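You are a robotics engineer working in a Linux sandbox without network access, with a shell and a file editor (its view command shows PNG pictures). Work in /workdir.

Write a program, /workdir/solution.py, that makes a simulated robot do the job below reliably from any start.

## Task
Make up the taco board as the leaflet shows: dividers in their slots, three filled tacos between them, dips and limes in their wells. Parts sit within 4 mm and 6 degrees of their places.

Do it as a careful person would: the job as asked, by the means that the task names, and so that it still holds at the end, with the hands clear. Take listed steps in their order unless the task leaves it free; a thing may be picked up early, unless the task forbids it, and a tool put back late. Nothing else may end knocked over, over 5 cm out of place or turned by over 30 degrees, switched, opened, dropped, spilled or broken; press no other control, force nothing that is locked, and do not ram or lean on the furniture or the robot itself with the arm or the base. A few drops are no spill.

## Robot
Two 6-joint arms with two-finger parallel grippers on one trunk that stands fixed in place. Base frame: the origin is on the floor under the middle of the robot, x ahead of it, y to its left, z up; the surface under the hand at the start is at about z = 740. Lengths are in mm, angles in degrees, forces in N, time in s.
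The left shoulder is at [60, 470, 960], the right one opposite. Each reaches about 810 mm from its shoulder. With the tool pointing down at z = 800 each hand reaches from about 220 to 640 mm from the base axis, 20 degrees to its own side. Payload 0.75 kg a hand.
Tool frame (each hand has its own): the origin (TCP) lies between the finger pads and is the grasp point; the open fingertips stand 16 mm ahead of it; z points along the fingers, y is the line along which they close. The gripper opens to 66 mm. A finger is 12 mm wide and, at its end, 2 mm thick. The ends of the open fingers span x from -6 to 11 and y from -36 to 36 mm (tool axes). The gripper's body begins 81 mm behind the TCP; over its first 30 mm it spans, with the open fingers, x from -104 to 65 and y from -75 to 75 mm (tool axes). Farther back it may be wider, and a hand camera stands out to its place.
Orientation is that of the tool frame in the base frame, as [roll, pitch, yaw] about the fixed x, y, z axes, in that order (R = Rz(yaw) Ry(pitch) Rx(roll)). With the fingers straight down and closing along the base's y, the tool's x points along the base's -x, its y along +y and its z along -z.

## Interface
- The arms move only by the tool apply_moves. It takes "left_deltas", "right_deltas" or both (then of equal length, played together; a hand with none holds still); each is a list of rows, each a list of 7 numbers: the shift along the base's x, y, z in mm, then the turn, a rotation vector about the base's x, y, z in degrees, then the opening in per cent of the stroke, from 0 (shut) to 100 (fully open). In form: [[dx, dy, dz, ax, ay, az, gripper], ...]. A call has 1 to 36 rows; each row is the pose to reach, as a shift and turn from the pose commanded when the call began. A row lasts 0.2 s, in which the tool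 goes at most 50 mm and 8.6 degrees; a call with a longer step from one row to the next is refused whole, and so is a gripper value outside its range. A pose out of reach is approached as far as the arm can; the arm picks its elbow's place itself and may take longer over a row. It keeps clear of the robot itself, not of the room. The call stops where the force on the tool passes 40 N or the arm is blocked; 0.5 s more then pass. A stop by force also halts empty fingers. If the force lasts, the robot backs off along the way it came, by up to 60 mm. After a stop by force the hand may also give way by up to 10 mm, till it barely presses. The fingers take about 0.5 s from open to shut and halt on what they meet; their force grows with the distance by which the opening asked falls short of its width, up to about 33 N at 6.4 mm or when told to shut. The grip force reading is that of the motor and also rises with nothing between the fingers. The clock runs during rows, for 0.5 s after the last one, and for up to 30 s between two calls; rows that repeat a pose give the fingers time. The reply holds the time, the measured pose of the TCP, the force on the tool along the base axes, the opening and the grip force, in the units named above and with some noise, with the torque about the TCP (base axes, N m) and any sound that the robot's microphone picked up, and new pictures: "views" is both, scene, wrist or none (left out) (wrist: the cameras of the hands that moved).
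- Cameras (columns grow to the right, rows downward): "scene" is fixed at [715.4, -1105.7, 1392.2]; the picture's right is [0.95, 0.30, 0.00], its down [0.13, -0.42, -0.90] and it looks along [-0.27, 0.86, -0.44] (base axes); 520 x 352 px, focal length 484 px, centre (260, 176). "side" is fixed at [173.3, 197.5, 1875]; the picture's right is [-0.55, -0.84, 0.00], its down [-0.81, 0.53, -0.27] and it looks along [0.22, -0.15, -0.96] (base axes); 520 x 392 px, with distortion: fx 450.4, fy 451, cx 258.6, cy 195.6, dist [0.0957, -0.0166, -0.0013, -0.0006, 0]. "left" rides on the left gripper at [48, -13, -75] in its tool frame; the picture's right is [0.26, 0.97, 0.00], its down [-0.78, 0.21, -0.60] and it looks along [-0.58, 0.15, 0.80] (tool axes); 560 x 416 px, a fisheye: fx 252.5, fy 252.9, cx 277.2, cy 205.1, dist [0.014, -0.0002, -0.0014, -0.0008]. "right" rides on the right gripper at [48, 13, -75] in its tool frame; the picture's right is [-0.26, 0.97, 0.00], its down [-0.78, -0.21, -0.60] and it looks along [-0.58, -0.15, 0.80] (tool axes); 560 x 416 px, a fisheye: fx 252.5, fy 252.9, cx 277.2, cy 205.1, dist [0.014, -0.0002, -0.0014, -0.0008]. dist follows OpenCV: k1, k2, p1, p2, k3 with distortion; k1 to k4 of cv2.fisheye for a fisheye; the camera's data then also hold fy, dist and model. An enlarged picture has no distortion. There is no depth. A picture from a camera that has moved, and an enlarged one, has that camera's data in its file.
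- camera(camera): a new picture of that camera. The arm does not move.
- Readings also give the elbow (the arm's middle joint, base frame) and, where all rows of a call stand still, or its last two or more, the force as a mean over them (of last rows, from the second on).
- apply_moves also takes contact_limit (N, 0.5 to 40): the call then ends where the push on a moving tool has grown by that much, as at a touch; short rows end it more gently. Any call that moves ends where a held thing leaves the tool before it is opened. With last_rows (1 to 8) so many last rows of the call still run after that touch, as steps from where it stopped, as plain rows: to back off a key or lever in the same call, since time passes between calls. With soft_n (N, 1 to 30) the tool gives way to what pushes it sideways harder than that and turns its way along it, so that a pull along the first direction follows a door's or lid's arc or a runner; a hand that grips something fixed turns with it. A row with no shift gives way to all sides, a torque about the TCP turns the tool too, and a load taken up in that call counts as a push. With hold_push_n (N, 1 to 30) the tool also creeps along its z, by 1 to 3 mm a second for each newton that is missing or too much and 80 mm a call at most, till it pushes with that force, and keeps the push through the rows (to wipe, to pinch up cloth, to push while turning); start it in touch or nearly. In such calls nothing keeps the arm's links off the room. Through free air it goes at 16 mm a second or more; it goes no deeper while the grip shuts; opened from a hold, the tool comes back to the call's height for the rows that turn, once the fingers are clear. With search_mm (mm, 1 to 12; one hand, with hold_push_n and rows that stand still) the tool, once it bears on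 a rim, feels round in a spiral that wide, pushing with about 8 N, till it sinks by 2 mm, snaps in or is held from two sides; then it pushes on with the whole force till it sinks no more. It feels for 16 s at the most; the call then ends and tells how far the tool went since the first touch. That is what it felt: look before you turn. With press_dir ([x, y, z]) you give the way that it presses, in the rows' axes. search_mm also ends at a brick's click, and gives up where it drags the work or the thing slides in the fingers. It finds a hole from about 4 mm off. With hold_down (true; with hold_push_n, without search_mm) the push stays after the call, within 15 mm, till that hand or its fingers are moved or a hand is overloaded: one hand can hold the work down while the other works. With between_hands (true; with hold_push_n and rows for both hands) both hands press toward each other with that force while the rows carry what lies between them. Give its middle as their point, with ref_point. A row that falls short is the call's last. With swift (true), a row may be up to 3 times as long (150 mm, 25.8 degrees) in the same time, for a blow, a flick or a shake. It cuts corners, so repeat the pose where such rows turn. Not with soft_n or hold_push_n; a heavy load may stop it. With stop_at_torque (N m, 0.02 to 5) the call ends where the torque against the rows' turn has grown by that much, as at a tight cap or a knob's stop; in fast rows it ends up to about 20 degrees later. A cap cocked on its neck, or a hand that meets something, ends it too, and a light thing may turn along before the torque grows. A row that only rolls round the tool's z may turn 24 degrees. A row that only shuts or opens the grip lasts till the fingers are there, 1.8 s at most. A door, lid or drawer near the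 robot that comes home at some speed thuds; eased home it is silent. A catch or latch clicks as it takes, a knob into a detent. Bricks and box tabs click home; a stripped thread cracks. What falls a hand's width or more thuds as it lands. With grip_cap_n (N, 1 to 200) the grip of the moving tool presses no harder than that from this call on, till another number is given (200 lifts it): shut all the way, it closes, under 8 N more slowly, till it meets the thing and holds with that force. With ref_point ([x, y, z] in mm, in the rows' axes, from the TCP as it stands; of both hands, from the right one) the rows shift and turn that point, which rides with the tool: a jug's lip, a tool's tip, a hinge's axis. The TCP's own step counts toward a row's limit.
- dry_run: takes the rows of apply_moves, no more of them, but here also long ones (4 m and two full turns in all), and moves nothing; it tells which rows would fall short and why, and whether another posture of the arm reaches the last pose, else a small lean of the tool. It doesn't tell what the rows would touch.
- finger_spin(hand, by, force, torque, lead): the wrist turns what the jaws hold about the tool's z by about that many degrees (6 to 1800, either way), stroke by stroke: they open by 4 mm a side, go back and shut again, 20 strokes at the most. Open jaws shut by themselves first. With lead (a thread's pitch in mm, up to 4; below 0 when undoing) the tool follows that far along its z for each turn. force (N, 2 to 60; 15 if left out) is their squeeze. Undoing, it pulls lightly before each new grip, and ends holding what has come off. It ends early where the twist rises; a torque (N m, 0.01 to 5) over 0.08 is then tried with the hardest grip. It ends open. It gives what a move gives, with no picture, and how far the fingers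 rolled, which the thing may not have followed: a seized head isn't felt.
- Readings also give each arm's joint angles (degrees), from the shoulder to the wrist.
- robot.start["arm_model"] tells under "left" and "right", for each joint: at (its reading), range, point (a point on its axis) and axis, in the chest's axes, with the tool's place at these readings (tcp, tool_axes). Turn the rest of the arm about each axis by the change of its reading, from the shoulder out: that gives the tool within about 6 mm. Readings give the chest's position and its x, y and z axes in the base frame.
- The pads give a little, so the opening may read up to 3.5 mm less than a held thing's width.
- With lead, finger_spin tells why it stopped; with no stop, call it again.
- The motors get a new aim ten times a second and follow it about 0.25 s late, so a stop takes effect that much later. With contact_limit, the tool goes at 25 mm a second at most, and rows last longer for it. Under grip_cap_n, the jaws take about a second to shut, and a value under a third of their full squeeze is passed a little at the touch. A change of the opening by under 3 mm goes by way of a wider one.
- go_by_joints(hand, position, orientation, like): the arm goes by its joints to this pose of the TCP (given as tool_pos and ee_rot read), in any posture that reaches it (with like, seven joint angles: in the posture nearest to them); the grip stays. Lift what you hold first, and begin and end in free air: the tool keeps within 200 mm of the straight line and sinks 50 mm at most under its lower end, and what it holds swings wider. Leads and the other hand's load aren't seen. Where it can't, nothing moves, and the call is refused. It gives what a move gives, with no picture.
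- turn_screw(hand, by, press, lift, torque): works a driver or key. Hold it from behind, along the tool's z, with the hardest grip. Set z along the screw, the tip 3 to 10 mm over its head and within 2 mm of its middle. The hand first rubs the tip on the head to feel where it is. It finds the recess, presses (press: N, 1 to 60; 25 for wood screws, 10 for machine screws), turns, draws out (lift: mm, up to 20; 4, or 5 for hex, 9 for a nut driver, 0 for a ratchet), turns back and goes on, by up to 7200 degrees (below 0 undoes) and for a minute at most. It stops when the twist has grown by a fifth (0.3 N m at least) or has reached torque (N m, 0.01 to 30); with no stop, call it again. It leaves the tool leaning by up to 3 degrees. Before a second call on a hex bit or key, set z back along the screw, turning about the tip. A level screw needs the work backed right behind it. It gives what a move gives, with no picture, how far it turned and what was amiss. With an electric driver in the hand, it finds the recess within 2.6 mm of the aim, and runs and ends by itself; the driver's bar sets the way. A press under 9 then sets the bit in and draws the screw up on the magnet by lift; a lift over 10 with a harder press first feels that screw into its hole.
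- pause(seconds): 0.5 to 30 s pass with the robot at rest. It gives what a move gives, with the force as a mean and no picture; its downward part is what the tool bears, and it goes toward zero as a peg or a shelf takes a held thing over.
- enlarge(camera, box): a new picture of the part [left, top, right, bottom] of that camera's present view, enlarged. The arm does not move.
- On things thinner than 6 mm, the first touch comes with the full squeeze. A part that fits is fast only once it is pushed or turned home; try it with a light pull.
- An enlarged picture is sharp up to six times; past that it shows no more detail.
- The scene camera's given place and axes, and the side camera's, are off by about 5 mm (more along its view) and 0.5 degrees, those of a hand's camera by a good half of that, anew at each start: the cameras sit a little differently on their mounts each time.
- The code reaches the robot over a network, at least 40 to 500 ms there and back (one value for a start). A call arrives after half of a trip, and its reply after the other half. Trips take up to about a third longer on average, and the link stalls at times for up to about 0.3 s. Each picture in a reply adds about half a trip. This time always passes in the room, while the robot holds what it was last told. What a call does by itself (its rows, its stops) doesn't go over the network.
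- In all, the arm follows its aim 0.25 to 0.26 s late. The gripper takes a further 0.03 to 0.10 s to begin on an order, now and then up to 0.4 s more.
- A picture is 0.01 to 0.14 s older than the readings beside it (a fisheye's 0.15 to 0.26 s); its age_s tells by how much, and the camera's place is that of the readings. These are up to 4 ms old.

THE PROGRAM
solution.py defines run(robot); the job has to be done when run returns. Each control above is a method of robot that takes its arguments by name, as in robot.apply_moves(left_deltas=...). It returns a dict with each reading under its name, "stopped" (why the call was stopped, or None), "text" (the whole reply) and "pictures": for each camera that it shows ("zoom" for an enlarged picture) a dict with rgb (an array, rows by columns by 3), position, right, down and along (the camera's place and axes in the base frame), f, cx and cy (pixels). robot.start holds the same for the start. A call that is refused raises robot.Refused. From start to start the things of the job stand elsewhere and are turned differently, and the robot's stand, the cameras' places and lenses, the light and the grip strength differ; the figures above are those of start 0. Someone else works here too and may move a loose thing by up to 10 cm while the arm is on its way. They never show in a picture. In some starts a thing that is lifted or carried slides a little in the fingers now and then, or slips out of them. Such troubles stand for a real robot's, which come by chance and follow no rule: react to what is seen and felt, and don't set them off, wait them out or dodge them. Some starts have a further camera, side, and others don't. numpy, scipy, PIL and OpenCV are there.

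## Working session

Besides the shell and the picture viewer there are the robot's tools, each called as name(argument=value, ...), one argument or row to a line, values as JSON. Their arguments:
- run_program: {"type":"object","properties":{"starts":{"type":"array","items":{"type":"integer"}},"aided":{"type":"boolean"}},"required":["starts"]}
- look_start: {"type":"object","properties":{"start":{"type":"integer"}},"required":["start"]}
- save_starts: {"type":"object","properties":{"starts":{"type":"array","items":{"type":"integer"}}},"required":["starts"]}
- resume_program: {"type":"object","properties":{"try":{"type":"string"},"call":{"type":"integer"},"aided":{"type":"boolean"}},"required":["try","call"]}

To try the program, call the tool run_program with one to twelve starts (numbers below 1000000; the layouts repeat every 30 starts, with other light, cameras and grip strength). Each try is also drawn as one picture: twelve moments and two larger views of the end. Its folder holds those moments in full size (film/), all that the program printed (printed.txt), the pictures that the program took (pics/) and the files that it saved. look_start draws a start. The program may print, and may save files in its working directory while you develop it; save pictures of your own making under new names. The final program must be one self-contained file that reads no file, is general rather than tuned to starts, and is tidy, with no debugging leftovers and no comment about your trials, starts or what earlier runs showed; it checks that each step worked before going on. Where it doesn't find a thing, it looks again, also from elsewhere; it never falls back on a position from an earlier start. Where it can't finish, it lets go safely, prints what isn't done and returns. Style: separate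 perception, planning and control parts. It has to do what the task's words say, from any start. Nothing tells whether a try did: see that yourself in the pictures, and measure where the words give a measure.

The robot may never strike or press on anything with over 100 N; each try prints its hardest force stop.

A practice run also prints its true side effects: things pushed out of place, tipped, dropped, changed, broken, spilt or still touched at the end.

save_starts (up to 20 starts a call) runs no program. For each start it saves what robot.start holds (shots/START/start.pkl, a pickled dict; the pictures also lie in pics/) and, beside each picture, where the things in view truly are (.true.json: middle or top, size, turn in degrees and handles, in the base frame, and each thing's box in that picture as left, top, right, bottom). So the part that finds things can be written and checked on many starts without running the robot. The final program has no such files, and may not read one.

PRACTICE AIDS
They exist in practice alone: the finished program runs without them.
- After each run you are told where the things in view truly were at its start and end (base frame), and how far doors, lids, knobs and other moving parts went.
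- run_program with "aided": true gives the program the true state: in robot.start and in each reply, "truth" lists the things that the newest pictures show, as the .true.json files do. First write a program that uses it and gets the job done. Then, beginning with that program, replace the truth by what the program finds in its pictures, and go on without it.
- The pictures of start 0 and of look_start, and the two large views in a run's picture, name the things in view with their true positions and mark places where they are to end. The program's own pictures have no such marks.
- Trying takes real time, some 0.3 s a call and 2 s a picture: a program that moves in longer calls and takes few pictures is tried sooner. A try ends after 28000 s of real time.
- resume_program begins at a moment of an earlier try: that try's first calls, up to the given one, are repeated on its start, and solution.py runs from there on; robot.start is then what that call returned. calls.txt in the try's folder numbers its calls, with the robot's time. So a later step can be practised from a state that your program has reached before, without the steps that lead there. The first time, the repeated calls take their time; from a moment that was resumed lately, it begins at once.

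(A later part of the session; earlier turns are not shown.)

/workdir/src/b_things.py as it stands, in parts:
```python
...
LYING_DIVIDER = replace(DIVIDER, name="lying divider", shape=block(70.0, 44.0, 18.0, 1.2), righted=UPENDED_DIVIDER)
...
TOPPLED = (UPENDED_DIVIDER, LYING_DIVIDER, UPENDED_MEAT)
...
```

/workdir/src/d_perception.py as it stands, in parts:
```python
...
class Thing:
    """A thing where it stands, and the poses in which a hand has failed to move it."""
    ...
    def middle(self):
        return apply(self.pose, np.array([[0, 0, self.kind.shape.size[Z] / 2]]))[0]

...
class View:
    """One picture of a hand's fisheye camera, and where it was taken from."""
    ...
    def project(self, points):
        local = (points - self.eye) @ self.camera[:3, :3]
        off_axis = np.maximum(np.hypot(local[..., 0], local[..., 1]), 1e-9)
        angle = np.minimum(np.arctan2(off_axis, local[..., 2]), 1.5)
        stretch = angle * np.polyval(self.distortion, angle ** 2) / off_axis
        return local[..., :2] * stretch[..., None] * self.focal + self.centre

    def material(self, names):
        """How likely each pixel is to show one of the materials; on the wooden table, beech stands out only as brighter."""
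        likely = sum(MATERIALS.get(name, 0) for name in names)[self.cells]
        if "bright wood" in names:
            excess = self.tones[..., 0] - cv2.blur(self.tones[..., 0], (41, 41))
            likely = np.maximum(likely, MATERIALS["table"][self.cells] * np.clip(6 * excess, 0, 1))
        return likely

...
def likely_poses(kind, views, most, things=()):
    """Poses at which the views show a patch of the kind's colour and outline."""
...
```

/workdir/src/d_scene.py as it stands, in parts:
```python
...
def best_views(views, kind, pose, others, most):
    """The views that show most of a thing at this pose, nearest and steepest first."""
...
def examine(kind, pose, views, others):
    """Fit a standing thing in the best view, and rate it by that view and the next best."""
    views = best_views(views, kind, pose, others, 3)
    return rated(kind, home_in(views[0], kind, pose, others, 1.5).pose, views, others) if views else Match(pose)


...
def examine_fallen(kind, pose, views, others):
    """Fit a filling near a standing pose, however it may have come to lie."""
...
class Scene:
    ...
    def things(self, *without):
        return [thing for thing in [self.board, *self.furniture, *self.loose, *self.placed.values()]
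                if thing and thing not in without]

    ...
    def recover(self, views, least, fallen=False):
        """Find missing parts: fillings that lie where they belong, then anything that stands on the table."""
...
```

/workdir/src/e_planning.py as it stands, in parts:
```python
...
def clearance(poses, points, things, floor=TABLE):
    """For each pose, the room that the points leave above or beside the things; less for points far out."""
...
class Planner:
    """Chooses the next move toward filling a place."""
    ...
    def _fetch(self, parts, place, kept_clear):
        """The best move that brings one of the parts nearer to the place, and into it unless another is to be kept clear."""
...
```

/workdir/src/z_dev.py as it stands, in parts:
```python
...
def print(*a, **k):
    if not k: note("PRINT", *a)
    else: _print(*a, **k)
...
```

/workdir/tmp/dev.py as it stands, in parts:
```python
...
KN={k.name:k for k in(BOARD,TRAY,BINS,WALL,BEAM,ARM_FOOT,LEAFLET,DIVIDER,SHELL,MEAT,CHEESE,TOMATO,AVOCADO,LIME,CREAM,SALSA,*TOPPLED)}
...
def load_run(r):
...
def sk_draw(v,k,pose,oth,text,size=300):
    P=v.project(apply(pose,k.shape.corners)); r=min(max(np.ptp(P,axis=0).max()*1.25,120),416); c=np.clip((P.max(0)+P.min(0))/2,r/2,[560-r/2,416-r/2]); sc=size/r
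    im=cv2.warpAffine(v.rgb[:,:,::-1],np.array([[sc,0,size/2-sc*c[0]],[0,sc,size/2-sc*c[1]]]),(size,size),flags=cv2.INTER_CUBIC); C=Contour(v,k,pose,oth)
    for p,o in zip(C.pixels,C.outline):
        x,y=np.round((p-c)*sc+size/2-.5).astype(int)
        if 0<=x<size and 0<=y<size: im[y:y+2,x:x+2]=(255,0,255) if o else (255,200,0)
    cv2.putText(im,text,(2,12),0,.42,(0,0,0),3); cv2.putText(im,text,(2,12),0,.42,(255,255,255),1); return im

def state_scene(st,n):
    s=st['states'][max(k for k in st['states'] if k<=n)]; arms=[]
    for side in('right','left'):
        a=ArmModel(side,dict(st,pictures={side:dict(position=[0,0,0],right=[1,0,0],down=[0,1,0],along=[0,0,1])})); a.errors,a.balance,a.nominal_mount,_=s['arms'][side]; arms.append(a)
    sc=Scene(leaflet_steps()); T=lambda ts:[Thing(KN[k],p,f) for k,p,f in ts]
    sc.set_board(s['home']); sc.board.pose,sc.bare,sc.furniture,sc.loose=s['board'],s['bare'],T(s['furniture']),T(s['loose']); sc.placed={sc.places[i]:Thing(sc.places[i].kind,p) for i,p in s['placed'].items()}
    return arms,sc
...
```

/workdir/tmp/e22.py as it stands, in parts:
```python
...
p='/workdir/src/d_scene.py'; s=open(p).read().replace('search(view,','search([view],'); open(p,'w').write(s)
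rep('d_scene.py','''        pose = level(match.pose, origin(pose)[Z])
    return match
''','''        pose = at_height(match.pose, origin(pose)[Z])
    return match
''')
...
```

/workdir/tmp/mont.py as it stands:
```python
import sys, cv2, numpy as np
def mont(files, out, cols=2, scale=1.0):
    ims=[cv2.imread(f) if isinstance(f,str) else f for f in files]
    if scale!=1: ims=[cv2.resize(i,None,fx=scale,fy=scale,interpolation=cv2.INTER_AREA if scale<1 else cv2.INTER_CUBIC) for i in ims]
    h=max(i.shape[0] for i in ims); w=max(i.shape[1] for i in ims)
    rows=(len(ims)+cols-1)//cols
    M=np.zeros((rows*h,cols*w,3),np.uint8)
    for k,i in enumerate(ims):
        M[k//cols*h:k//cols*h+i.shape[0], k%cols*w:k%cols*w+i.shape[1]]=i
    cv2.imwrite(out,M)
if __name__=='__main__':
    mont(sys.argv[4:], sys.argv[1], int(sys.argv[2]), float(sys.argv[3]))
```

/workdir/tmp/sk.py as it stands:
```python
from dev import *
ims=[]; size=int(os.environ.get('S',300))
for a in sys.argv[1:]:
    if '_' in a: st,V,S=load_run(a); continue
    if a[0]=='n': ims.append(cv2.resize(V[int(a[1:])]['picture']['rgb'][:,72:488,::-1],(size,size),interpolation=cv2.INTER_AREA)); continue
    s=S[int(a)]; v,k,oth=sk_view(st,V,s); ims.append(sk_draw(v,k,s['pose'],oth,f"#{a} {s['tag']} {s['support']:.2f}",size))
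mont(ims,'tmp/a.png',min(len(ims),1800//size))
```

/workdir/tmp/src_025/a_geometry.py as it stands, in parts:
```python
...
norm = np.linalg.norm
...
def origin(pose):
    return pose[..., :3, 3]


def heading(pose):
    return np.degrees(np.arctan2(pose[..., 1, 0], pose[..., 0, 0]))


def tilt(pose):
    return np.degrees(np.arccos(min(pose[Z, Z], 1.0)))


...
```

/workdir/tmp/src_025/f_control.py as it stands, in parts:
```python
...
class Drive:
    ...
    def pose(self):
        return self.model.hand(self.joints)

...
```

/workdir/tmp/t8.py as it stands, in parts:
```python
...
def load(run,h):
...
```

run_program(
  starts=[20,21,22,23],
  aided=true,
)

```text
start 20: the program ran to its end; ended at 1211 s after 301 calls; force stops 0; side effects: none; picture: runs/026_start20/film.png
truly, at the start (base frame, mm): taco board middle [472.0, 196.0, 752.0], turned -90.0 degrees; taco divider middle [359.0, 618.0, 766.0], turned -90.0 degrees; taco divider middle [359.0, 558.0, 766.0], turned -90.0 degrees; taco divider middle [359.0, 498.0, 766.0], turned -90.0 degrees; taco divider middle [341.0, 421.0, 766.0], turned 62.0 degrees; stand-up shell middle [519.0, 613.0, 774.0], turned -90.0 degrees; taco meat portion middle [292.0, 105.0, 750.0], turned -151.0 degrees; cheese stick middle [429.0, -28.0, 750.0], turned -90.0 degrees; tomato slice middle [420.0, -145.0, 750.0], turned 111.0 degrees; stand-up shell middle [519.0, 528.0, 774.0], turned -90.0 degrees; taco meat portion middle [555.0, -40.0, 754.0], turned -145.0 degrees; cheese stick middle [429.0, -84.0, 750.0], turned -90.0 degrees; avocado slice middle [249.0, -30.0, 746.0], turned 173.0 degrees; stand-up shell middle [519.0, 443.0, 774.0], turned -90.0 degrees; taco meat portion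 middle [575.0, -174.0, 754.0], turned 172.0 degrees; cheese stick middle [437.0, -325.0, 746.0], turned 146.0 degrees
truly, at the end (base frame, mm): taco board middle [472.0, 195.0, 752.0], turned -90.0 degrees; taco divider middle [504.0, 195.0, 776.0], turned -90.0 degrees; taco divider middle [505.0, 263.0, 776.0], turned -90.0 degrees; taco divider middle [506.0, 331.0, 776.0], turned -91.0 degrees; taco divider middle [504.0, 127.0, 776.0], turned 90.0 degrees; stand-up shell middle [519.0, 613.0, 774.0], turned -90.0 degrees; taco meat portion middle [292.0, 105.0, 750.0], turned -151.0 degrees; cheese stick middle [428.0, -27.0, 750.0], turned -86.0 degrees; tomato slice middle [420.0, -145.0, 750.0], turned 111.0 degrees; stand-up shell middle [519.0, 528.0, 774.0], turned -90.0 degrees; taco meat portion middle [555.0, -40.0, 754.0], turned -145.0 degrees; cheese stick middle [424.0, -87.0, 750.0], turned -92.0 degrees; avocado slice middle [249.0, -30.0, 746.0], turned 173.0 degrees; stand-up shell middle [519.0, 443.0, 774.0], turned -90.0 degrees; taco meat portion middle [575.0, -174.0, 754.0], turned 172.0 degrees; cheese stick middle [437.0, -325.0, 746.0], turned 146.0 degrees

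start 21: the program ran to its end; ended at 711 s after 152 calls; force stops 0; side effects: none; picture: runs/026_start21/film.png
truly, at the start (base frame, mm): taco board middle [473.0, 92.0, 752.0], turned -90.0 degrees; taco divider middle [355.0, 507.0, 766.0], turned -90.0 degrees; taco divider middle [376.0, 436.0, 766.0], turned 122.0 degrees; taco divider middle [355.0, 387.0, 766.0], turned -90.0 degrees; taco divider middle [355.0, 327.0, 766.0], turned -90.0 degrees; stand-up shell middle [334.0, 640.0, 770.0], turned -88.0 degrees; taco meat portion middle [696.0, -181.0, 750.0], turned -18.0 degrees; cheese stick middle [313.0, -320.0, 750.0], turned -153.0 degrees; tomato slice middle [454.0, -236.0, 750.0], turned 102.0 degrees; stand-up shell middle [515.0, 417.0, 774.0], turned -90.0 degrees; taco meat portion middle [547.0, -184.0, 754.0], turned -90.0 degrees; cheese stick middle [429.0, -184.0, 750.0], turned -90.0 degrees; avocado slice middle [323.0, -136.0, 750.0], turned -106.0 degrees; stand-up shell middle [515.0, 332.0, 774.0], turned -90.0 degrees; taco meat portion middle [547.0, -240.0, 754.0], turned -90.0 degrees; cheese stick middle [268.0, 29.0, 746.0], turned -18.0 degrees
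truly, at the end (base frame, mm): taco board middle [474.0, 92.0, 752.0], turned -90.0 degrees; taco divider middle [520.0, 271.0, 763.0], turned -90.0 degrees; taco divider middle [508.0, 159.0, 776.0], turned 90.0 degrees; taco divider middle [507.0, 92.0, 776.0], turned -90.0 degrees; taco divider middle [507.0, 227.0, 776.0], turned -90.0 degrees; stand-up shell middle [334.0, 640.0, 770.0], turned -88.0 degrees; taco meat portion middle [696.0, -181.0, 750.0], turned -18.0 degrees; cheese stick middle [313.0, -320.0, 750.0], turned -153.0 degrees; tomato slice middle [454.0, -236.0, 750.0], turned 102.0 degrees; stand-up shell middle [515.0, 417.0, 774.0], turned -90.0 degrees; taco meat portion middle [547.0, -184.0, 754.0], turned -90.0 degrees; cheese stick middle [429.0, -184.0, 750.0], turned -90.0 degrees; avocado slice middle [323.0, -136.0, 750.0], turned -106.0 degrees; stand-up shell middle [515.0, 332.0, 774.0], turned -90.0 degrees; taco meat portion middle [547.0, -240.0, 754.0], turned -90.0 degrees; cheese stick middle [268.0, 29.0, 746.0], turned -18.0 degrees

start 22: the program ran to its end; ended at 1122 s after 243 calls; force stops 0; side effects: none; picture: runs/026_start22/film.png
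truly, at the start (base frame, mm): taco board middle [504.0, 150.0, 752.0], turned -90.0 degrees; taco divider middle [409.0, 568.0, 766.0], turned -90.0 degrees; taco divider middle [409.0, 508.0, 766.0], turned -90.0 degrees; taco divider middle [409.0, 448.0, 766.0], turned -90.0 degrees; taco divider middle [409.0, 388.0, 766.0], turned -90.0 degrees; stand-up shell middle [509.0, 551.0, 774.0], turned -25.0 degrees; taco meat portion middle [656.0, 180.0, 750.0], turned -160.0 degrees; cheese stick middle [479.0, -78.0, 750.0], turned -90.0 degrees; tomato slice middle [296.0, -25.0, 746.0], turned 152.0 degrees; stand-up shell middle [368.0, 692.0, 770.0], turned -97.0 degrees; taco meat portion middle [597.0, -134.0, 754.0], turned -90.0 degrees; cheese stick middle [591.0, -86.0, 750.0], turned -75.0 degrees; avocado slice middle [334.0, 77.0, 746.0], turned -54.0 degrees; stand-up shell middle [642.0, 540.0, 774.0], turned 10.0 degrees; taco meat portion middle [597.0, -190.0, 754.0], turned -90.0 degrees; cheese stick middle [479.0, -190.0, 750.0], turned -90.0 degrees
truly, at the end (base frame, mm): taco board middle [507.0, 149.0, 752.0], turned -91.0 degrees; taco divider middle [599.0, 172.0, 773.0], turned 143.0 degrees; taco divider middle [541.0, 217.0, 776.0], turned -91.0 degrees; taco divider middle [542.0, 285.0, 776.0], turned 90.0 degrees; taco divider middle [540.0, 146.0, 777.0], turned 89.0 degrees; stand-up shell middle [509.0, 551.0, 774.0], turned -25.0 degrees; taco meat portion middle [656.0, 180.0, 750.0], turned -160.0 degrees; cheese stick middle [479.0, -78.0, 750.0], turned -90.0 degrees; tomato slice middle [296.0, -25.0, 746.0], turned 152.0 degrees; stand-up shell middle [368.0, 692.0, 770.0], turned -97.0 degrees; taco meat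 portion middle [597.0, -134.0, 754.0], turned -90.0 degrees; cheese stick middle [591.0, -86.0, 750.0], turned -75.0 degrees; avocado slice middle [334.0, 77.0, 746.0], turned -54.0 degrees; stand-up shell middle [642.0, 540.0, 774.0], turned 10.0 degrees; taco meat portion middle [597.0, -190.0, 754.0], turned -90.0 degrees; cheese stick middle [479.0, -190.0, 750.0], turned -90.0 degrees

start 23: the program ran to its end; ended at 674 s after 150 calls; force stops 0; side effects: none; picture: runs/026_start23/film.png
truly, at the start (base frame, mm): taco board middle [464.0, 95.0, 752.0], turned -88.0 degrees; taco divider middle [359.0, 518.0, 766.0], turned -90.0 degrees; taco divider middle [359.0, 458.0, 766.0], turned -90.0 degrees; taco divider middle [359.0, 398.0, 766.0], turned -90.0 degrees; taco divider middle [359.0, 338.0, 766.0], turned -90.0 degrees; stand-up shell middle [519.0, 513.0, 774.0], turned -90.0 degrees; taco meat portion middle [547.0, -128.0, 754.0], turned -90.0 degrees; cheese stick middle [721.0, -184.0, 746.0], turned -115.0 degrees; tomato slice middle [292.0, 60.0, 746.0], turned 8.0 degrees; stand-up shell middle [519.0, 428.0, 774.0], turned -90.0 degrees; taco meat portion middle [539.0, -224.0, 754.0], turned -15.0 degrees; cheese stick middle [442.0, -154.0, 750.0], turned 51.0 degrees; avocado slice middle [284.0, -20.0, 746.0], turned -93.0 degrees; stand-up shell middle [519.0, 343.0, 774.0], turned -90.0 degrees; taco meat portion middle [420.0, -392.0, 750.0], turned -100.0 degrees; cheese stick middle [429.0, -240.0, 750.0], turned -90.0 degrees
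truly, at the end (base frame, mm): taco board middle [466.0, 94.0, 752.0], turned -89.0 degrees; taco divider middle [496.0, 231.0, 776.0], turned -88.0 degrees; taco divider middle [497.0, 163.0, 776.0], turned -89.0 degrees; taco divider middle [499.0, 95.0, 776.0], turned -88.0 degrees; taco divider middle [439.0, 268.0, 762.0], turned -89.0 degrees; stand-up shell middle [519.0, 513.0, 774.0], turned -90.0 degrees; taco meat portion middle [547.0, -128.0, 754.0], turned -90.0 degrees; cheese stick middle [721.0, -184.0, 746.0], turned -115.0 degrees; tomato slice middle [292.0, 60.0, 746.0], turned 8.0 degrees; stand-up shell middle [519.0, 428.0, 774.0], turned -90.0 degrees; taco meat portion middle [539.0, -224.0, 754.0], turned -15.0 degrees; cheese stick middle [442.0, -154.0, 750.0], turned 51.0 degrees; avocado slice middle [284.0, -20.0, 746.0], turned -93.0 degrees; stand-up shell middle [519.0, 345.0, 774.0], turned -91.0 degrees; taco meat portion middle [420.0, -392.0, 750.0], turned -100.0 degrees; cheese stick middle [429.0, -240.0, 750.0], turned -90.0 degrees
```

```bash
cd /workdir; cat > tmp/mv.sh <<'E'
#!/bin/bash
# compact list of moves and events
for d in runs/$1; do echo "== $d"; grep -E '\] move |PRINT|!!|DROPPED|end;' $d/log.txt | sed -E 's/^\[([0-9]+) [0-9]+s\] +/\1 /; s/move (.*) (l)eft /\1 L /; s/move (.*) (r)ight /\1 R /; s/ carry-final ([0-9]+).*/ F\1/; s/ carry ([0-9]+).*/ c\1/; s/ (drag|shove)(-f)?(inal)? ([0-9]+).*/ \1\2\4/; s/PRINT (Looking again: )?//; s/the (.*) slipped out of the fingers./SLIP/; s/^[0-9]+ DROPPED.*\ ([0-9]+)\.?[0-9]* *\]/z\1/; s/stands otherwise than expected./SHIFTED/; s/is not where it was expected./LOST/; s/is in sight and in reach.//; s/ the / /' | cut -c1-${W:-70} | tr '\n' '|'; echo; done
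E
chmod +x tmp/mv.sh; tmp/mv.sh '026_*'
```

```text
== runs/026_start20
27 divider L F0|38 divider L F0|51 divider L F0|62 divider L F0|z852|70 SLIP|73 lying divider L c7|84 lying divider R c4|94 upended divider R c2|105 divider L F0|116 lime R c1|126 lime L F0|140 lime R F2|153 salsa dip R F2|z804|161 SLIP|164 salsa dip R F2|175 cream dip R F0|z798|184 SLIP|187 cream dip R F0|z804|196 SLIP|212 cream dip R F0|215 cream dip LOST|218 cream dip R F0|z807|226 SLIP|241 no cream dip |254 no cream dip |267 cream dip L F0|268 cream dip SHIFTED|268 cream dip L F0|271 cream dip SHIFTED|287 no cream dip |301 Not in place: shell, shell, shell, meat, meat, meat, cheese, chees|301 end; wall 1702.29 cpu 110.52|
== runs/026_start21
27 divider L F0|z806|35 SLIP|51 divider L F0|z800|60 SLIP|76 divider L F0|88 divider L F0|98 divider L F0|112 no divider |125 no divider |138 no divider |152 Not in place: divider, shell, shell, shell, meat, meat, meat, chee|152 end; wall 1041.59 cpu 138.77|
== runs/026_start22
27 divider L F0|z828|35 SLIP|38 divider L F0|z797|46 SLIP|49 lying divider L c5|57 !! stopped in row 11 (left hand): held thing left the tool; the com|59 SLIP|62 lying divider L c6|76 upended divider L c2|89 divider L F0|110 divider L F0|z839|118 SLIP|121 divider L F0|z840|129 SLIP|132 divider L F0|138 !! stopped in row 14 (left hand): held thing left the tool; the co|z820|140 SLIP|143 divider L F1|155 divider L F1|z840|165 SLIP|168 divider L F0|178 divider L F1|z859|187 SLIP|203 no divider |216 no divider |229 no divider |243 Not in place: divider, shell, shell, shell, meat, meat, meat, chee|243 end; wall 1517.21 cpu 170.37|
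== runs/026_start23
27 divider L F0|z844|35 SLIP|38 divider L F0|z805|46 SLIP|49 divider L F0|z799|57 SLIP|73 divider L F0|88 divider L F0|99 divider L F1|110 no divider |123 no divider |136 no divider |150 Not in place: divider, shell, shell, shell, meat, meat, meat, chee|150 end; wall 954.63 cpu 114.32|
```

```bash
cd /workdir && export OMP_NUM_THREADS=1 && S=400 python3 tmp/sk.py 026_start21 n60 n61 026_start23 n57 n58 026_start22 n187 n188 026_start20 n226 n227; for r in 21 23 22; do grep -E 'fallen|found.*divider' runs/026_start$r/log.txt | tail -n 9 | cut -c1-110; echo; done
```

```text
[151 693s]   fallen lying divider [528.9 271.2 758.4] 57.69 0.85 flat 0.53
[151 693s]   fallen lying divider [ 259.4 -127.3  741.5] 9.27 0.59 flat 0.54
[151 693s]   fallen lying divider [ 255.5 -331.3  738.1] 8.79 0.56 flat 0.51
[151 693s]   fallen lying divider [ 256.9 -305.7  736.2] 3.87 0.5 flat 0.5
[151 693s]   fallen lying divider [ 261.5 -121.6  737.8] 5.18 0.59 flat 0.55
[151 693s]   fallen divider [515.  212.4 752.4] 9.76 1.12 flat 0.67
[151 693s]   fallen divider [528.9 245.8 747. ] 43.44 0.73 flat 0.53
[151 693s]   fallen divider [511.6  85.5 755.6] 1.28 0.91 flat 0.82
[151 693s]   fallen divider [514.3 153.2 755.5] 0.43 0.86 flat 0.51

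[136 586s]   fallen divider [ 641.8 -282.4  740. ] 0.02 0.0 flat 0.46
[149 653s]   fallen lying divider [438.1 265.5 756.3] 51.63 0.77 flat 0.7
[149 653s]   fallen lying divider [ 256.1 -248.7  740.1] 0.0 0.0 flat 0.48
[149 653s]   fallen lying divider [ 260.8 -272.9  739. ] 0.0 0.0 flat 0.49
[149 653s]   fallen lying divider [257.6 485.7 755. ] 47.3 0.5 flat 0.56
[149 653s]   fallen divider [497.6 164.8 753.3] 3.66 0.84 flat 0.53
[149 653s]   fallen divider [500.9  95.3 754.4] 7.87 1.04 flat 0.6
[149 653s]   fallen divider [494.6 233.1 755.3] 4.16 0.93 flat 0.78
[149 653s]   fallen divider [221.9 403.3 740. ] 0.0 0.0 flat 0.53

[242 1100s]   fallen lying divider [691.8 455.  732.6] 88.51 0.59 flat 0.49
[242 1100s]   fallen lying divider [606.8 154.9 764. ] 4.48 0.41 flat 0.89
[242 1100s]   fallen lying divider [302.6 386.4 735.7] 2.85 0.55 flat 0.58
[242 1100s]   fallen lying divider [302.3 408.7 735.9] 3.41 0.52 flat 0.55
[242 1100s]   fallen divider [537.8 145.8 760.8] 4.33 0.67 flat 0.52
[242 1100s]   fallen divider [542.4 215.8 757.1] 1.88 0.81 flat 0.63
[242 1100s]   fallen divider [542.5 280.2 757.5] 5.29 0.79 flat 0.52
[242 1100s]   fallen divider [365.8 177.6 740.1] 0.0 0.0 flat 0.48
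[242 1100s] found lying divider [624.1 159.9 740. ] 57.26 0.0 0.79
```

View /workdir/tmp/a.png

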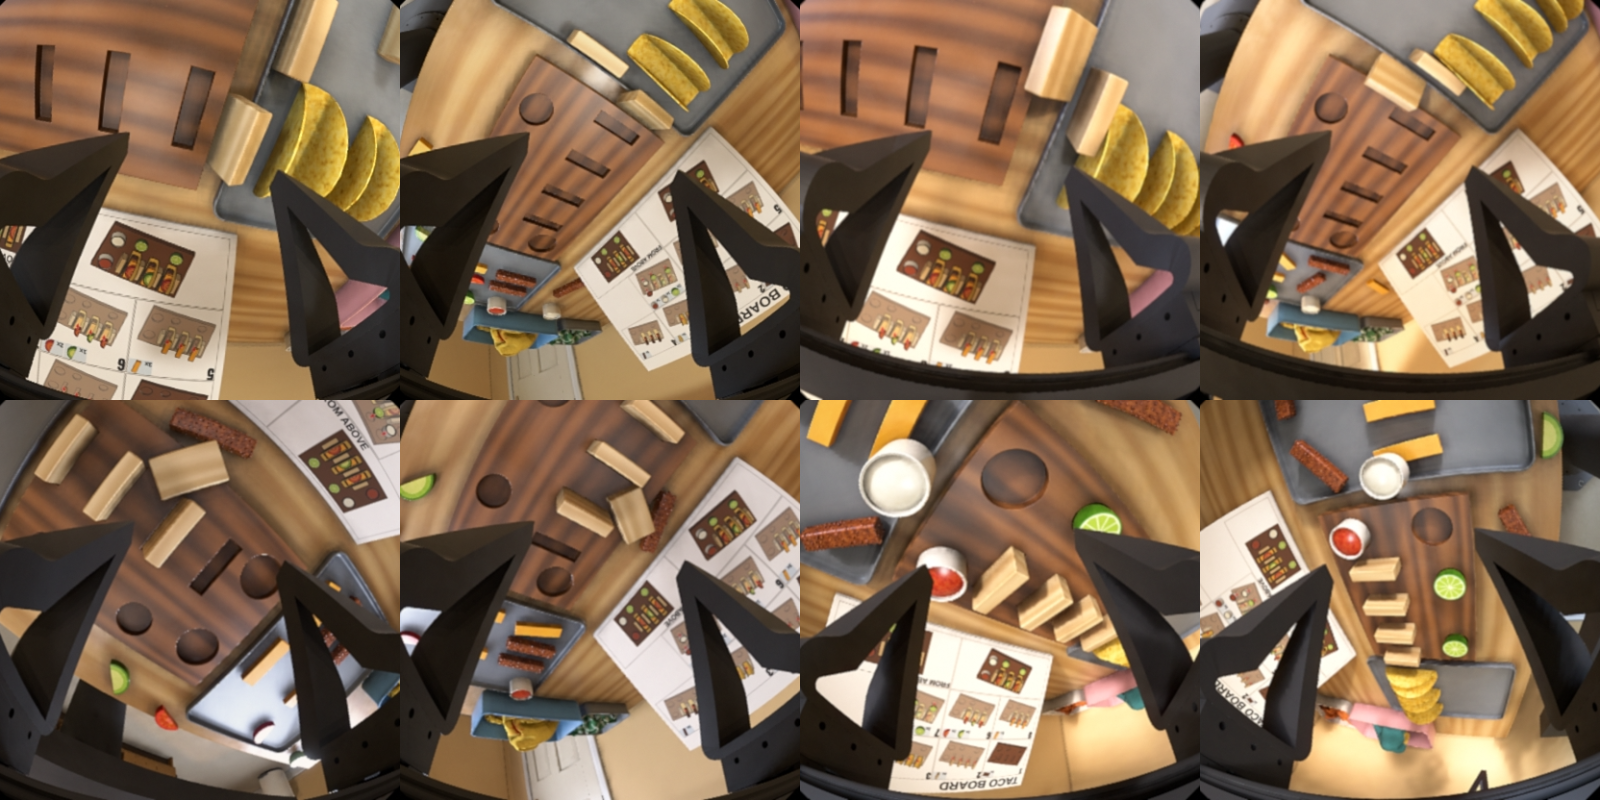

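```bash
cd /workdir && export OMP_NUM_THREADS=1 && cat > tmp/mkdrops.py <<'E'
from dev import *
out=[]
for d in sorted(glob.glob('runs/0[2-9]*')):
    if not os.path.exists(d+'/log.txt'): continue
    L=open(d+'/log.txt').read().splitlines()
    if not any('slipped out' in l for l in L): continue
    st,V,S=load_run(d[5:])
    if 'states' not in st: continue
    for l in L:
        if not l.startswith('['): continue
        n=int(l[1:].split()[0])
        if '] move' in l: mv=l; n0=n
        if 'slipped out' in l:
            ks=[k for k in sorted(V) if k>=n][:4]
            if len(ks)<4 or not any(k<=n0 for k in st['states']): continue
            name=mv.split('move ')[1].split(' left')[0].split(' right')[0]; at=np.array(mv.split('[')[2].split(']')[0].split(),float)
            s=st['states'][max(k for k in st['states'] if k<=n0)]
            tr={(t['name'],tuple(t['centre'])):t for k in ks[1:] for t in V[k]['truth'] or []}
            out.append(dict(id=f'{d[5:8]}_{d.split("start")[1]}:{n}',st=dict({k:v for k,v in st.items() if k.endswith(('_pos','_rot'))},states={0:s}),name=name,at=at,views=[V[k] for k in ks],truth=list(tr.values())))
pickle.dump(out,open('tmp/drops.pkl','wb')); print(len(out))
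E
python3 tmp/mkdrops.py; cat > tmp/t21.py <<'E'
from dev import *
import dev
from multiprocessing import Pool
D=pickle.load(open('tmp/drops.pkl','rb'))
def setup(d):
    arms,sc=state_scene(d['st'],0); A={a.side:a for a in arms}; kind=KN[d['name']]
    sc.loose.remove(min((p for p in sc.loose if p.kind is kind),key=lambda p:norm(origin(p.pose)-d['at'])))
    vs=[View(A[v['side']],v['joints'],v['opening'],v['picture']) for v in d['views']]; kind=kind.upright
    T=[t for t in d['truth'] if kind.name.split()[0] in t['name'] and 'centre' in t]; known=[p for p in sc.things() if p.kind.upright is kind]
    T=max(T,key=lambda t:min([norm(p.middle[:2]-t['centre'][:2]) for p in known],default=99),default=None)
    return arms,sc,vs,kind,T
def one(d):
    arms,sc,vs,kind,T=setup(d); old=list(sc.loose); Q=[]
    dev.note=lambda *a:(Q.append(a[-1]) if a[0]=='found' else 0, print(*[round(float(x),2) if isinstance(x,float) else x for x in a]) if '-v' in sys.argv else 0)
    t=time.time(); sc.recover(vs[int(os.environ.get('F',1)):],0.7,True); t=time.time()-t; new=[p for p in sc.loose if p not in old and p.kind.upright is kind]
    s=f"{d['id']:12} {kind.name[:6]:6} "+(f"z{T['centre'][2]:.0f} tilt {T.get('tilt',0):3.0f} " if T else '? ')
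    if new: p=new[0]; s+=f"-> {p.kind.name[:9]:9} tilt {tilt(p.pose):3.0f} {(p.middle-(T['centre'] if T else 0)).round().astype(int)} q{(Q or [0])[0]:.2f}"
    else: s+='-> NONE'
    if new and '-p' in sys.argv:
        m=Planner(arms,sc)._fetch([p],next(pl for pl in sc.places if pl.kind is kind and pl not in sc.placed),[])
        s+=' | '+(f"{m.manner}{'F'*m.final} {m.cost:.0f} {Rotation.from_matrix(m.grasp[:3,:3]).as_euler('ZXY',True).round().astype(int)}" if m else 'NO MOVE')
    im=None
    if new: v=(best_views(vs,p.kind,p.pose,(),1) or vs)[0]; im=sk_draw(v,p.kind,p.pose,sc.things(p),d['id'],225)
    return s+f' {t:.0f}s',im
if __name__=='__main__':
    sel=[d for d in D if any(a in d['id'] for a in sys.argv[1:] if a[0]!='-')]
    R=Pool(2).map(one,sel,1); print(*[r[0] for r in R],sep='\n'); ims=[r[1] for r in R if r[1] is not None]
    if ims: mont(ims,'tmp/a.png',min(8,len(ims)))
E
python3 tmp/t21.py 0
```

```text
51
020_34:191   cheese z52 tilt 180 -> NONE 2s
020_48:175   meat   z774 tilt  24 -> NONE 2s
020_48:317   cheese z764 tilt   0 -> cheese    tilt   0 [ 131 -185  -14] q0.99 5s
020_62:224   cheese z761 tilt   0 -> cheese    tilt   0 [ 126 -166  -11] q1.43 6s
022_35:173   meat   z752 tilt  90 -> meat      tilt  88 [-4 -4  4] q0.84 3s
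022_49:135   meat   z750 tilt 180 -> meat      tilt   0 [ 7  6 -1] q1.28 1s
022_49:194   meat   z777 tilt 180 -> meat      tilt   0 [8 4 0] q0.00 0s
022_49:273   meat   z774 tilt 180 -> meat      tilt   0 [ 9  4 -1] q1.21 6s
022_49:323   meat   z779 tilt  90 -> NONE 2s
022_51:145   meat   z750 tilt   0 -> meat      tilt   0 [ 7 -2 -1] q1.19 6s
022_51:255   cheese z770 tilt   0 -> cheese    tilt   0 [ 7 -5  0] q1.42 4s
022_51:286   cheese z770 tilt   0 -> cheese    tilt   0 [ 7 -4  0] q1.49 4s
022_51:316   cheese z756 tilt   9 -> cheese    tilt   0 [ 1 -3 -6] q1.15 2s
022_51:453   avocad z750 tilt   0 -> avocado s tilt   0 [  88 -243    0] q1.09 1s
022_51:502   avocad z748 tilt   0 -> avocado s tilt   0 [ 3  1 -2] q1.23 5s
022_51:567   tomato z805 tilt   0 -> tomato sl tilt   0 [ -99 -185  -35] q1.32 6s
022_54:116   meat   z750 tilt   0 -> meat      tilt   0 [ 3  4 -1] q0.93 4s
022_54:128   meat   z776 tilt  90 -> meat      tilt  88 [1 3 1] q0.95 5s
022_54:140   meat   z754 tilt   0 -> meat      tilt   0 [ 4  5 -1] q1.06 7s
022_54:153   meat   ? -> meat      tilt   0 [382  18 749] q1.11 4s
022_56:123   meat   z774 tilt   0 -> meat      tilt   0 [ 2  2 -1] q1.12 5s
022_56:146   meat   z775 tilt   2 -> meat      tilt   0 [ 2  1 -2] q1.07 5s
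022_58:113   meat   z754 tilt   0 -> meat      tilt   0 [-2  3 -1] q1.04 8s
022_58:149   meat   z779 tilt  90 -> NONE 1s
022_58:184   cheese z750 tilt   0 -> NONE 1s
022_58:240   meat   z774 tilt   0 -> meat      tilt   0 [-1  1 -1] q1.16 7s
022_58:252   meat   z779 tilt  90 -> NONE 4s
024_300:332  cream  ? -> cream dip tilt   0 [ 728 -229  757] q1.12 0s
024_304:152  meat   ? -> upended m tilt   0 [602  73 812] q1.07 2s
024_319:130  meat   ? -> meat      tilt   0 [ 570 -111  753] q1.10 6s
025_311:124  meat   ? -> NONE 4s
025_317:77   divide ? -> lying div tilt   0 [452  87 773] q1.14 5s
025_318:227  cheese ? -> cheese    tilt   0 [328  83 746] q1.46 4s
026_20:70    divide z753 tilt  90 -> lying div tilt   0 [-1 -5  0] q1.07 5s
026_20:161   salsa  ? -> salsa dip tilt   0 [ 670 -119  757] q1.09 0s
026_20:184   cream  ? -> cream dip tilt   0 [ 470 -195  761] q1.04 0s
026_20:196   cream  ? -> NONE 0s
026_20:226   cream  ? -> NONE 0s
026_21:35    divide z763 tilt  31 -> NONE 5s
026_21:60    divide z763 tilt  31 -> divider   tilt   0 [-95  17   3] q1.31 6s
026_22:35    divide z766 tilt   0 -> divider   tilt   0 [-1 -2  0] q0.99 8s
026_22:46    divide z773 tilt  90 -> lying div tilt   0 [ 2 -2  0] q0.79 6s
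026_22:59    divide z773 tilt  90 -> lying div tilt   0 [ 2 -1  0] q0.86 6s
026_22:118   divide z766 tilt   0 -> divider   tilt   0 [ 1 -1  0] q1.08 8s
026_22:129   divide z766 tilt   0 -> divider   tilt   0 [ 0 -1  0] q1.11 5s
026_22:140   divide z766 tilt   0 -> divider   tilt   0 [ 0 -3  0] q1.10 11s
026_22:165   divide z786 tilt   0 -> divider   tilt   0 [ 2 -1  0] q0.94 6s
026_22:187   divide z773 tilt  90 -> NONE 6s
026_23:35    divide z766 tilt   0 -> divider   tilt   0 [-3  5  0] q1.06 5s
026_23:46    divide z766 tilt   0 -> divider   tilt   0 [-1  6  0] q1.17 4s
026_23:57    divide z765 tilt  51 -> NONE 5s
```

```bash
cd /workdir && export OMP_NUM_THREADS=1 && cat > tmp/t22.py <<'E'
from t21 import *
ims=[]
for a in sys.argv[1:]:
    d=next(d for d in D if a in d['id']); arms,sc,vs,kind,T=setup(d)
    c=np.array(T['centre'],float) if T else origin(vs[0].hand)*[1,1,0]+[0,0,770]
    for v in vs:
        p=v.project(c[None])[0]; im=cv2.resize(cv2.getRectSubPix(v.rgb[:,:,::-1].copy(),(180,180),(float(p[0]),float(p[1]))),(220,220)); cv2.putText(im,a,(2,12),0,.42,(255,255,255),1); ims.append(im)
mont(ims,'tmp/a.png',8)
E
python3 tmp/t22.py 020_48:175 022_49:323 022_58:149 022_58:184 022_58:252 025_311:124 026_20:196 026_22:187
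```

```text
(no output)
```

View /workdir/tmp/a.png

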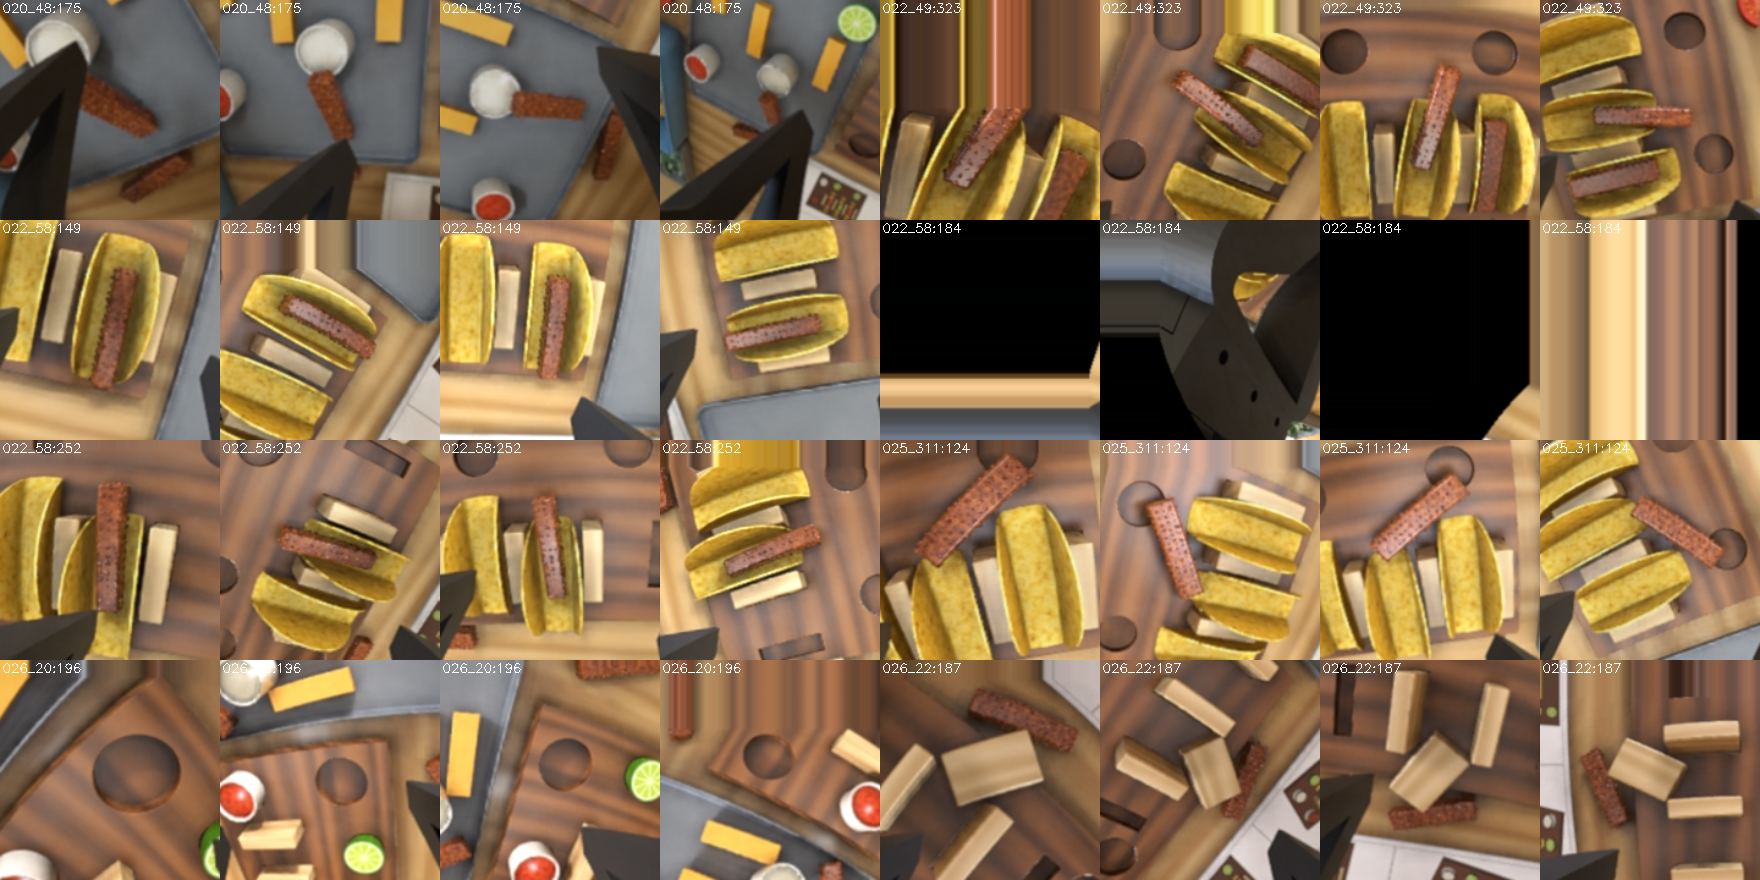

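```bash
cd /workdir && export OMP_NUM_THREADS=1 && cat > tmp/t23.py <<'E'
from t21 import *
ims=[]
for a in sys.argv[1:]:
    d=next(d for d in D if a in d['id']); arms,sc,vs,kind,T=setup(d); vs=vs[1:]; known=sc.things()
    c=np.array(T['centre'],float) if T else origin(View(vs[0].arm if d['views'][0]['side']==vs[0].arm.side else [x for x in arms if x is not vs[0].arm][0],*[d['views'][0][k] for k in('joints','opening','picture')]).hand)*[1,1,0]+[0,0,770]
    print(a,c.round(),T and (T['yaw']+90,T.get('tilt')))
    for k in [kind]+[t for t in TOPPLED if t.upright is kind and t is LYING_DIVIDER]:
      for rank,p in enumerate(likely_poses(k,vs,9,known)):
        if norm(origin(p)[:2]-c[:2])<(40 if T else 110):
            f=examine(k,p,vs,known); m=examine_fallen(k,f.pose,vs,known)
            print('  ',k.name[:5],rank,(origin(p)-c).round(),round(heading(p)),'flat %.2f %.2f'%(f.support,f.colour),(Thing(k,m.pose).middle-c).round(),round(heading(m.pose)),round(tilt(m.pose)),'%.2f %.2f %.2f'%(m.support,m.colour,m.inside),round(clearance(m.pose[None],k.shape.points,known)[0]))
    for v in vs[:2]:
        p=v.project(c[None])[0]; ims.append(cv2.cvtColor(cv2.resize(cv2.getRectSubPix((v.material(kind.face or kind.colours).clip(0,1)*255).astype(np.uint8),(180,180),(float(p[0]),float(p[1]))),(180,180)),8))
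mont(ims,'tmp/a.png',10)
E
python3 tmp/t23.py 020_48:175 022_49:323 022_58:149 022_58:252 025_311:124 026_20:196 026_20:226 026_22:187 026_21:35 026_23:57
```

```text
020_48:175 [ 540. -183.  774.] (6.0, 24)
   meat 0 [ -2.  -1. -30.] 12 flat 0.32 0.78 [ 0.  4. -3.] 5 26 0.55 0.86 0.86 -15
   meat 3 [ 31.  11. -30.] 24 flat 0.00 0.00 [ 3.  4. -3.] 10 17 0.44 0.81 0.81 -15
   meat 4 [-35. -10. -30.] 12 flat 0.25 0.53 [ 0.  4. -3.] 5 26 0.54 0.86 0.86 -16
022_49:323 [421. 146. 779.] (-52.0, 90)
   meat 7 [  6.   3. -15.] 156 flat 0.39 0.37 [ 8.  4. -0.] 161 91 0.43 0.42 0.43 -5
022_58:149 [507. 212. 779.] (7.0, 90)
022_58:252 [476. 146. 779.] (108.0, 90)
   meat 3 [ -4.   3. -15.] 12 flat 0.41 0.48 [-2.  1.  0.] 7 87 0.56 0.53 0.54 -12
025_311:124 [394. 113. 770.] None
   meat 2 [-36.  -6.  -6.] 120 flat 0.57 0.57 [-36.  -6.   9.] 122 4 0.57 0.58 0.60 -2
   meat 8 [-54.  24.  -6.] 120 flat 0.57 0.57 [-36.  -6.   9.] 122 4 0.56 0.58 0.60 -2
026_20:196 [419.  56. 770.] None
026_20:226 [416.  51. 770.] None
   cream 0 [ 35. -58. -26.] 0 flat 0.51 0.56 [ 37. -59.   6.] 1 3 0.66 0.57 0.65 3
026_22:187 [599. 172. 773.] (233.0, 90)
   divid 7 [ 5. 10. -9.] 150 flat 0.25 0.11 [ 11.  12. -13.] 149 5 0.52 0.35 0.46 -29
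   lying 0 [ 8. -2. -9.] 145 flat 0.58 0.28 [ 3. -0.  1.] 147 9 0.60 0.28 0.46 -4
   lying 4 [ 32. -17. -33.] 87 flat 0.23 0.29 [ 34. -29. -24.] 114 11 0.19 0.29 0.37 -20
026_21:35 [520. 271. 763.] (0.0, 31)
   divid 4 [  6.   1. -19.] 0 flat 0.47 0.24 [ 9. -8. -1.] -1 39 0.57 0.27 0.42 -4
   lying 0 [ 15.  -8. -23.] 0 flat 0.46 0.35 [  4. -12.   0.] -1 97 0.55 0.32 0.54 -1
026_23:57 [437. 267. 765.] (2.0, 51)
   lying 2 [ -1.   5. -25.] 0 flat 0.42 0.35 [-2.  4.  7.] 1 15 0.57 0.35 0.48 0
```

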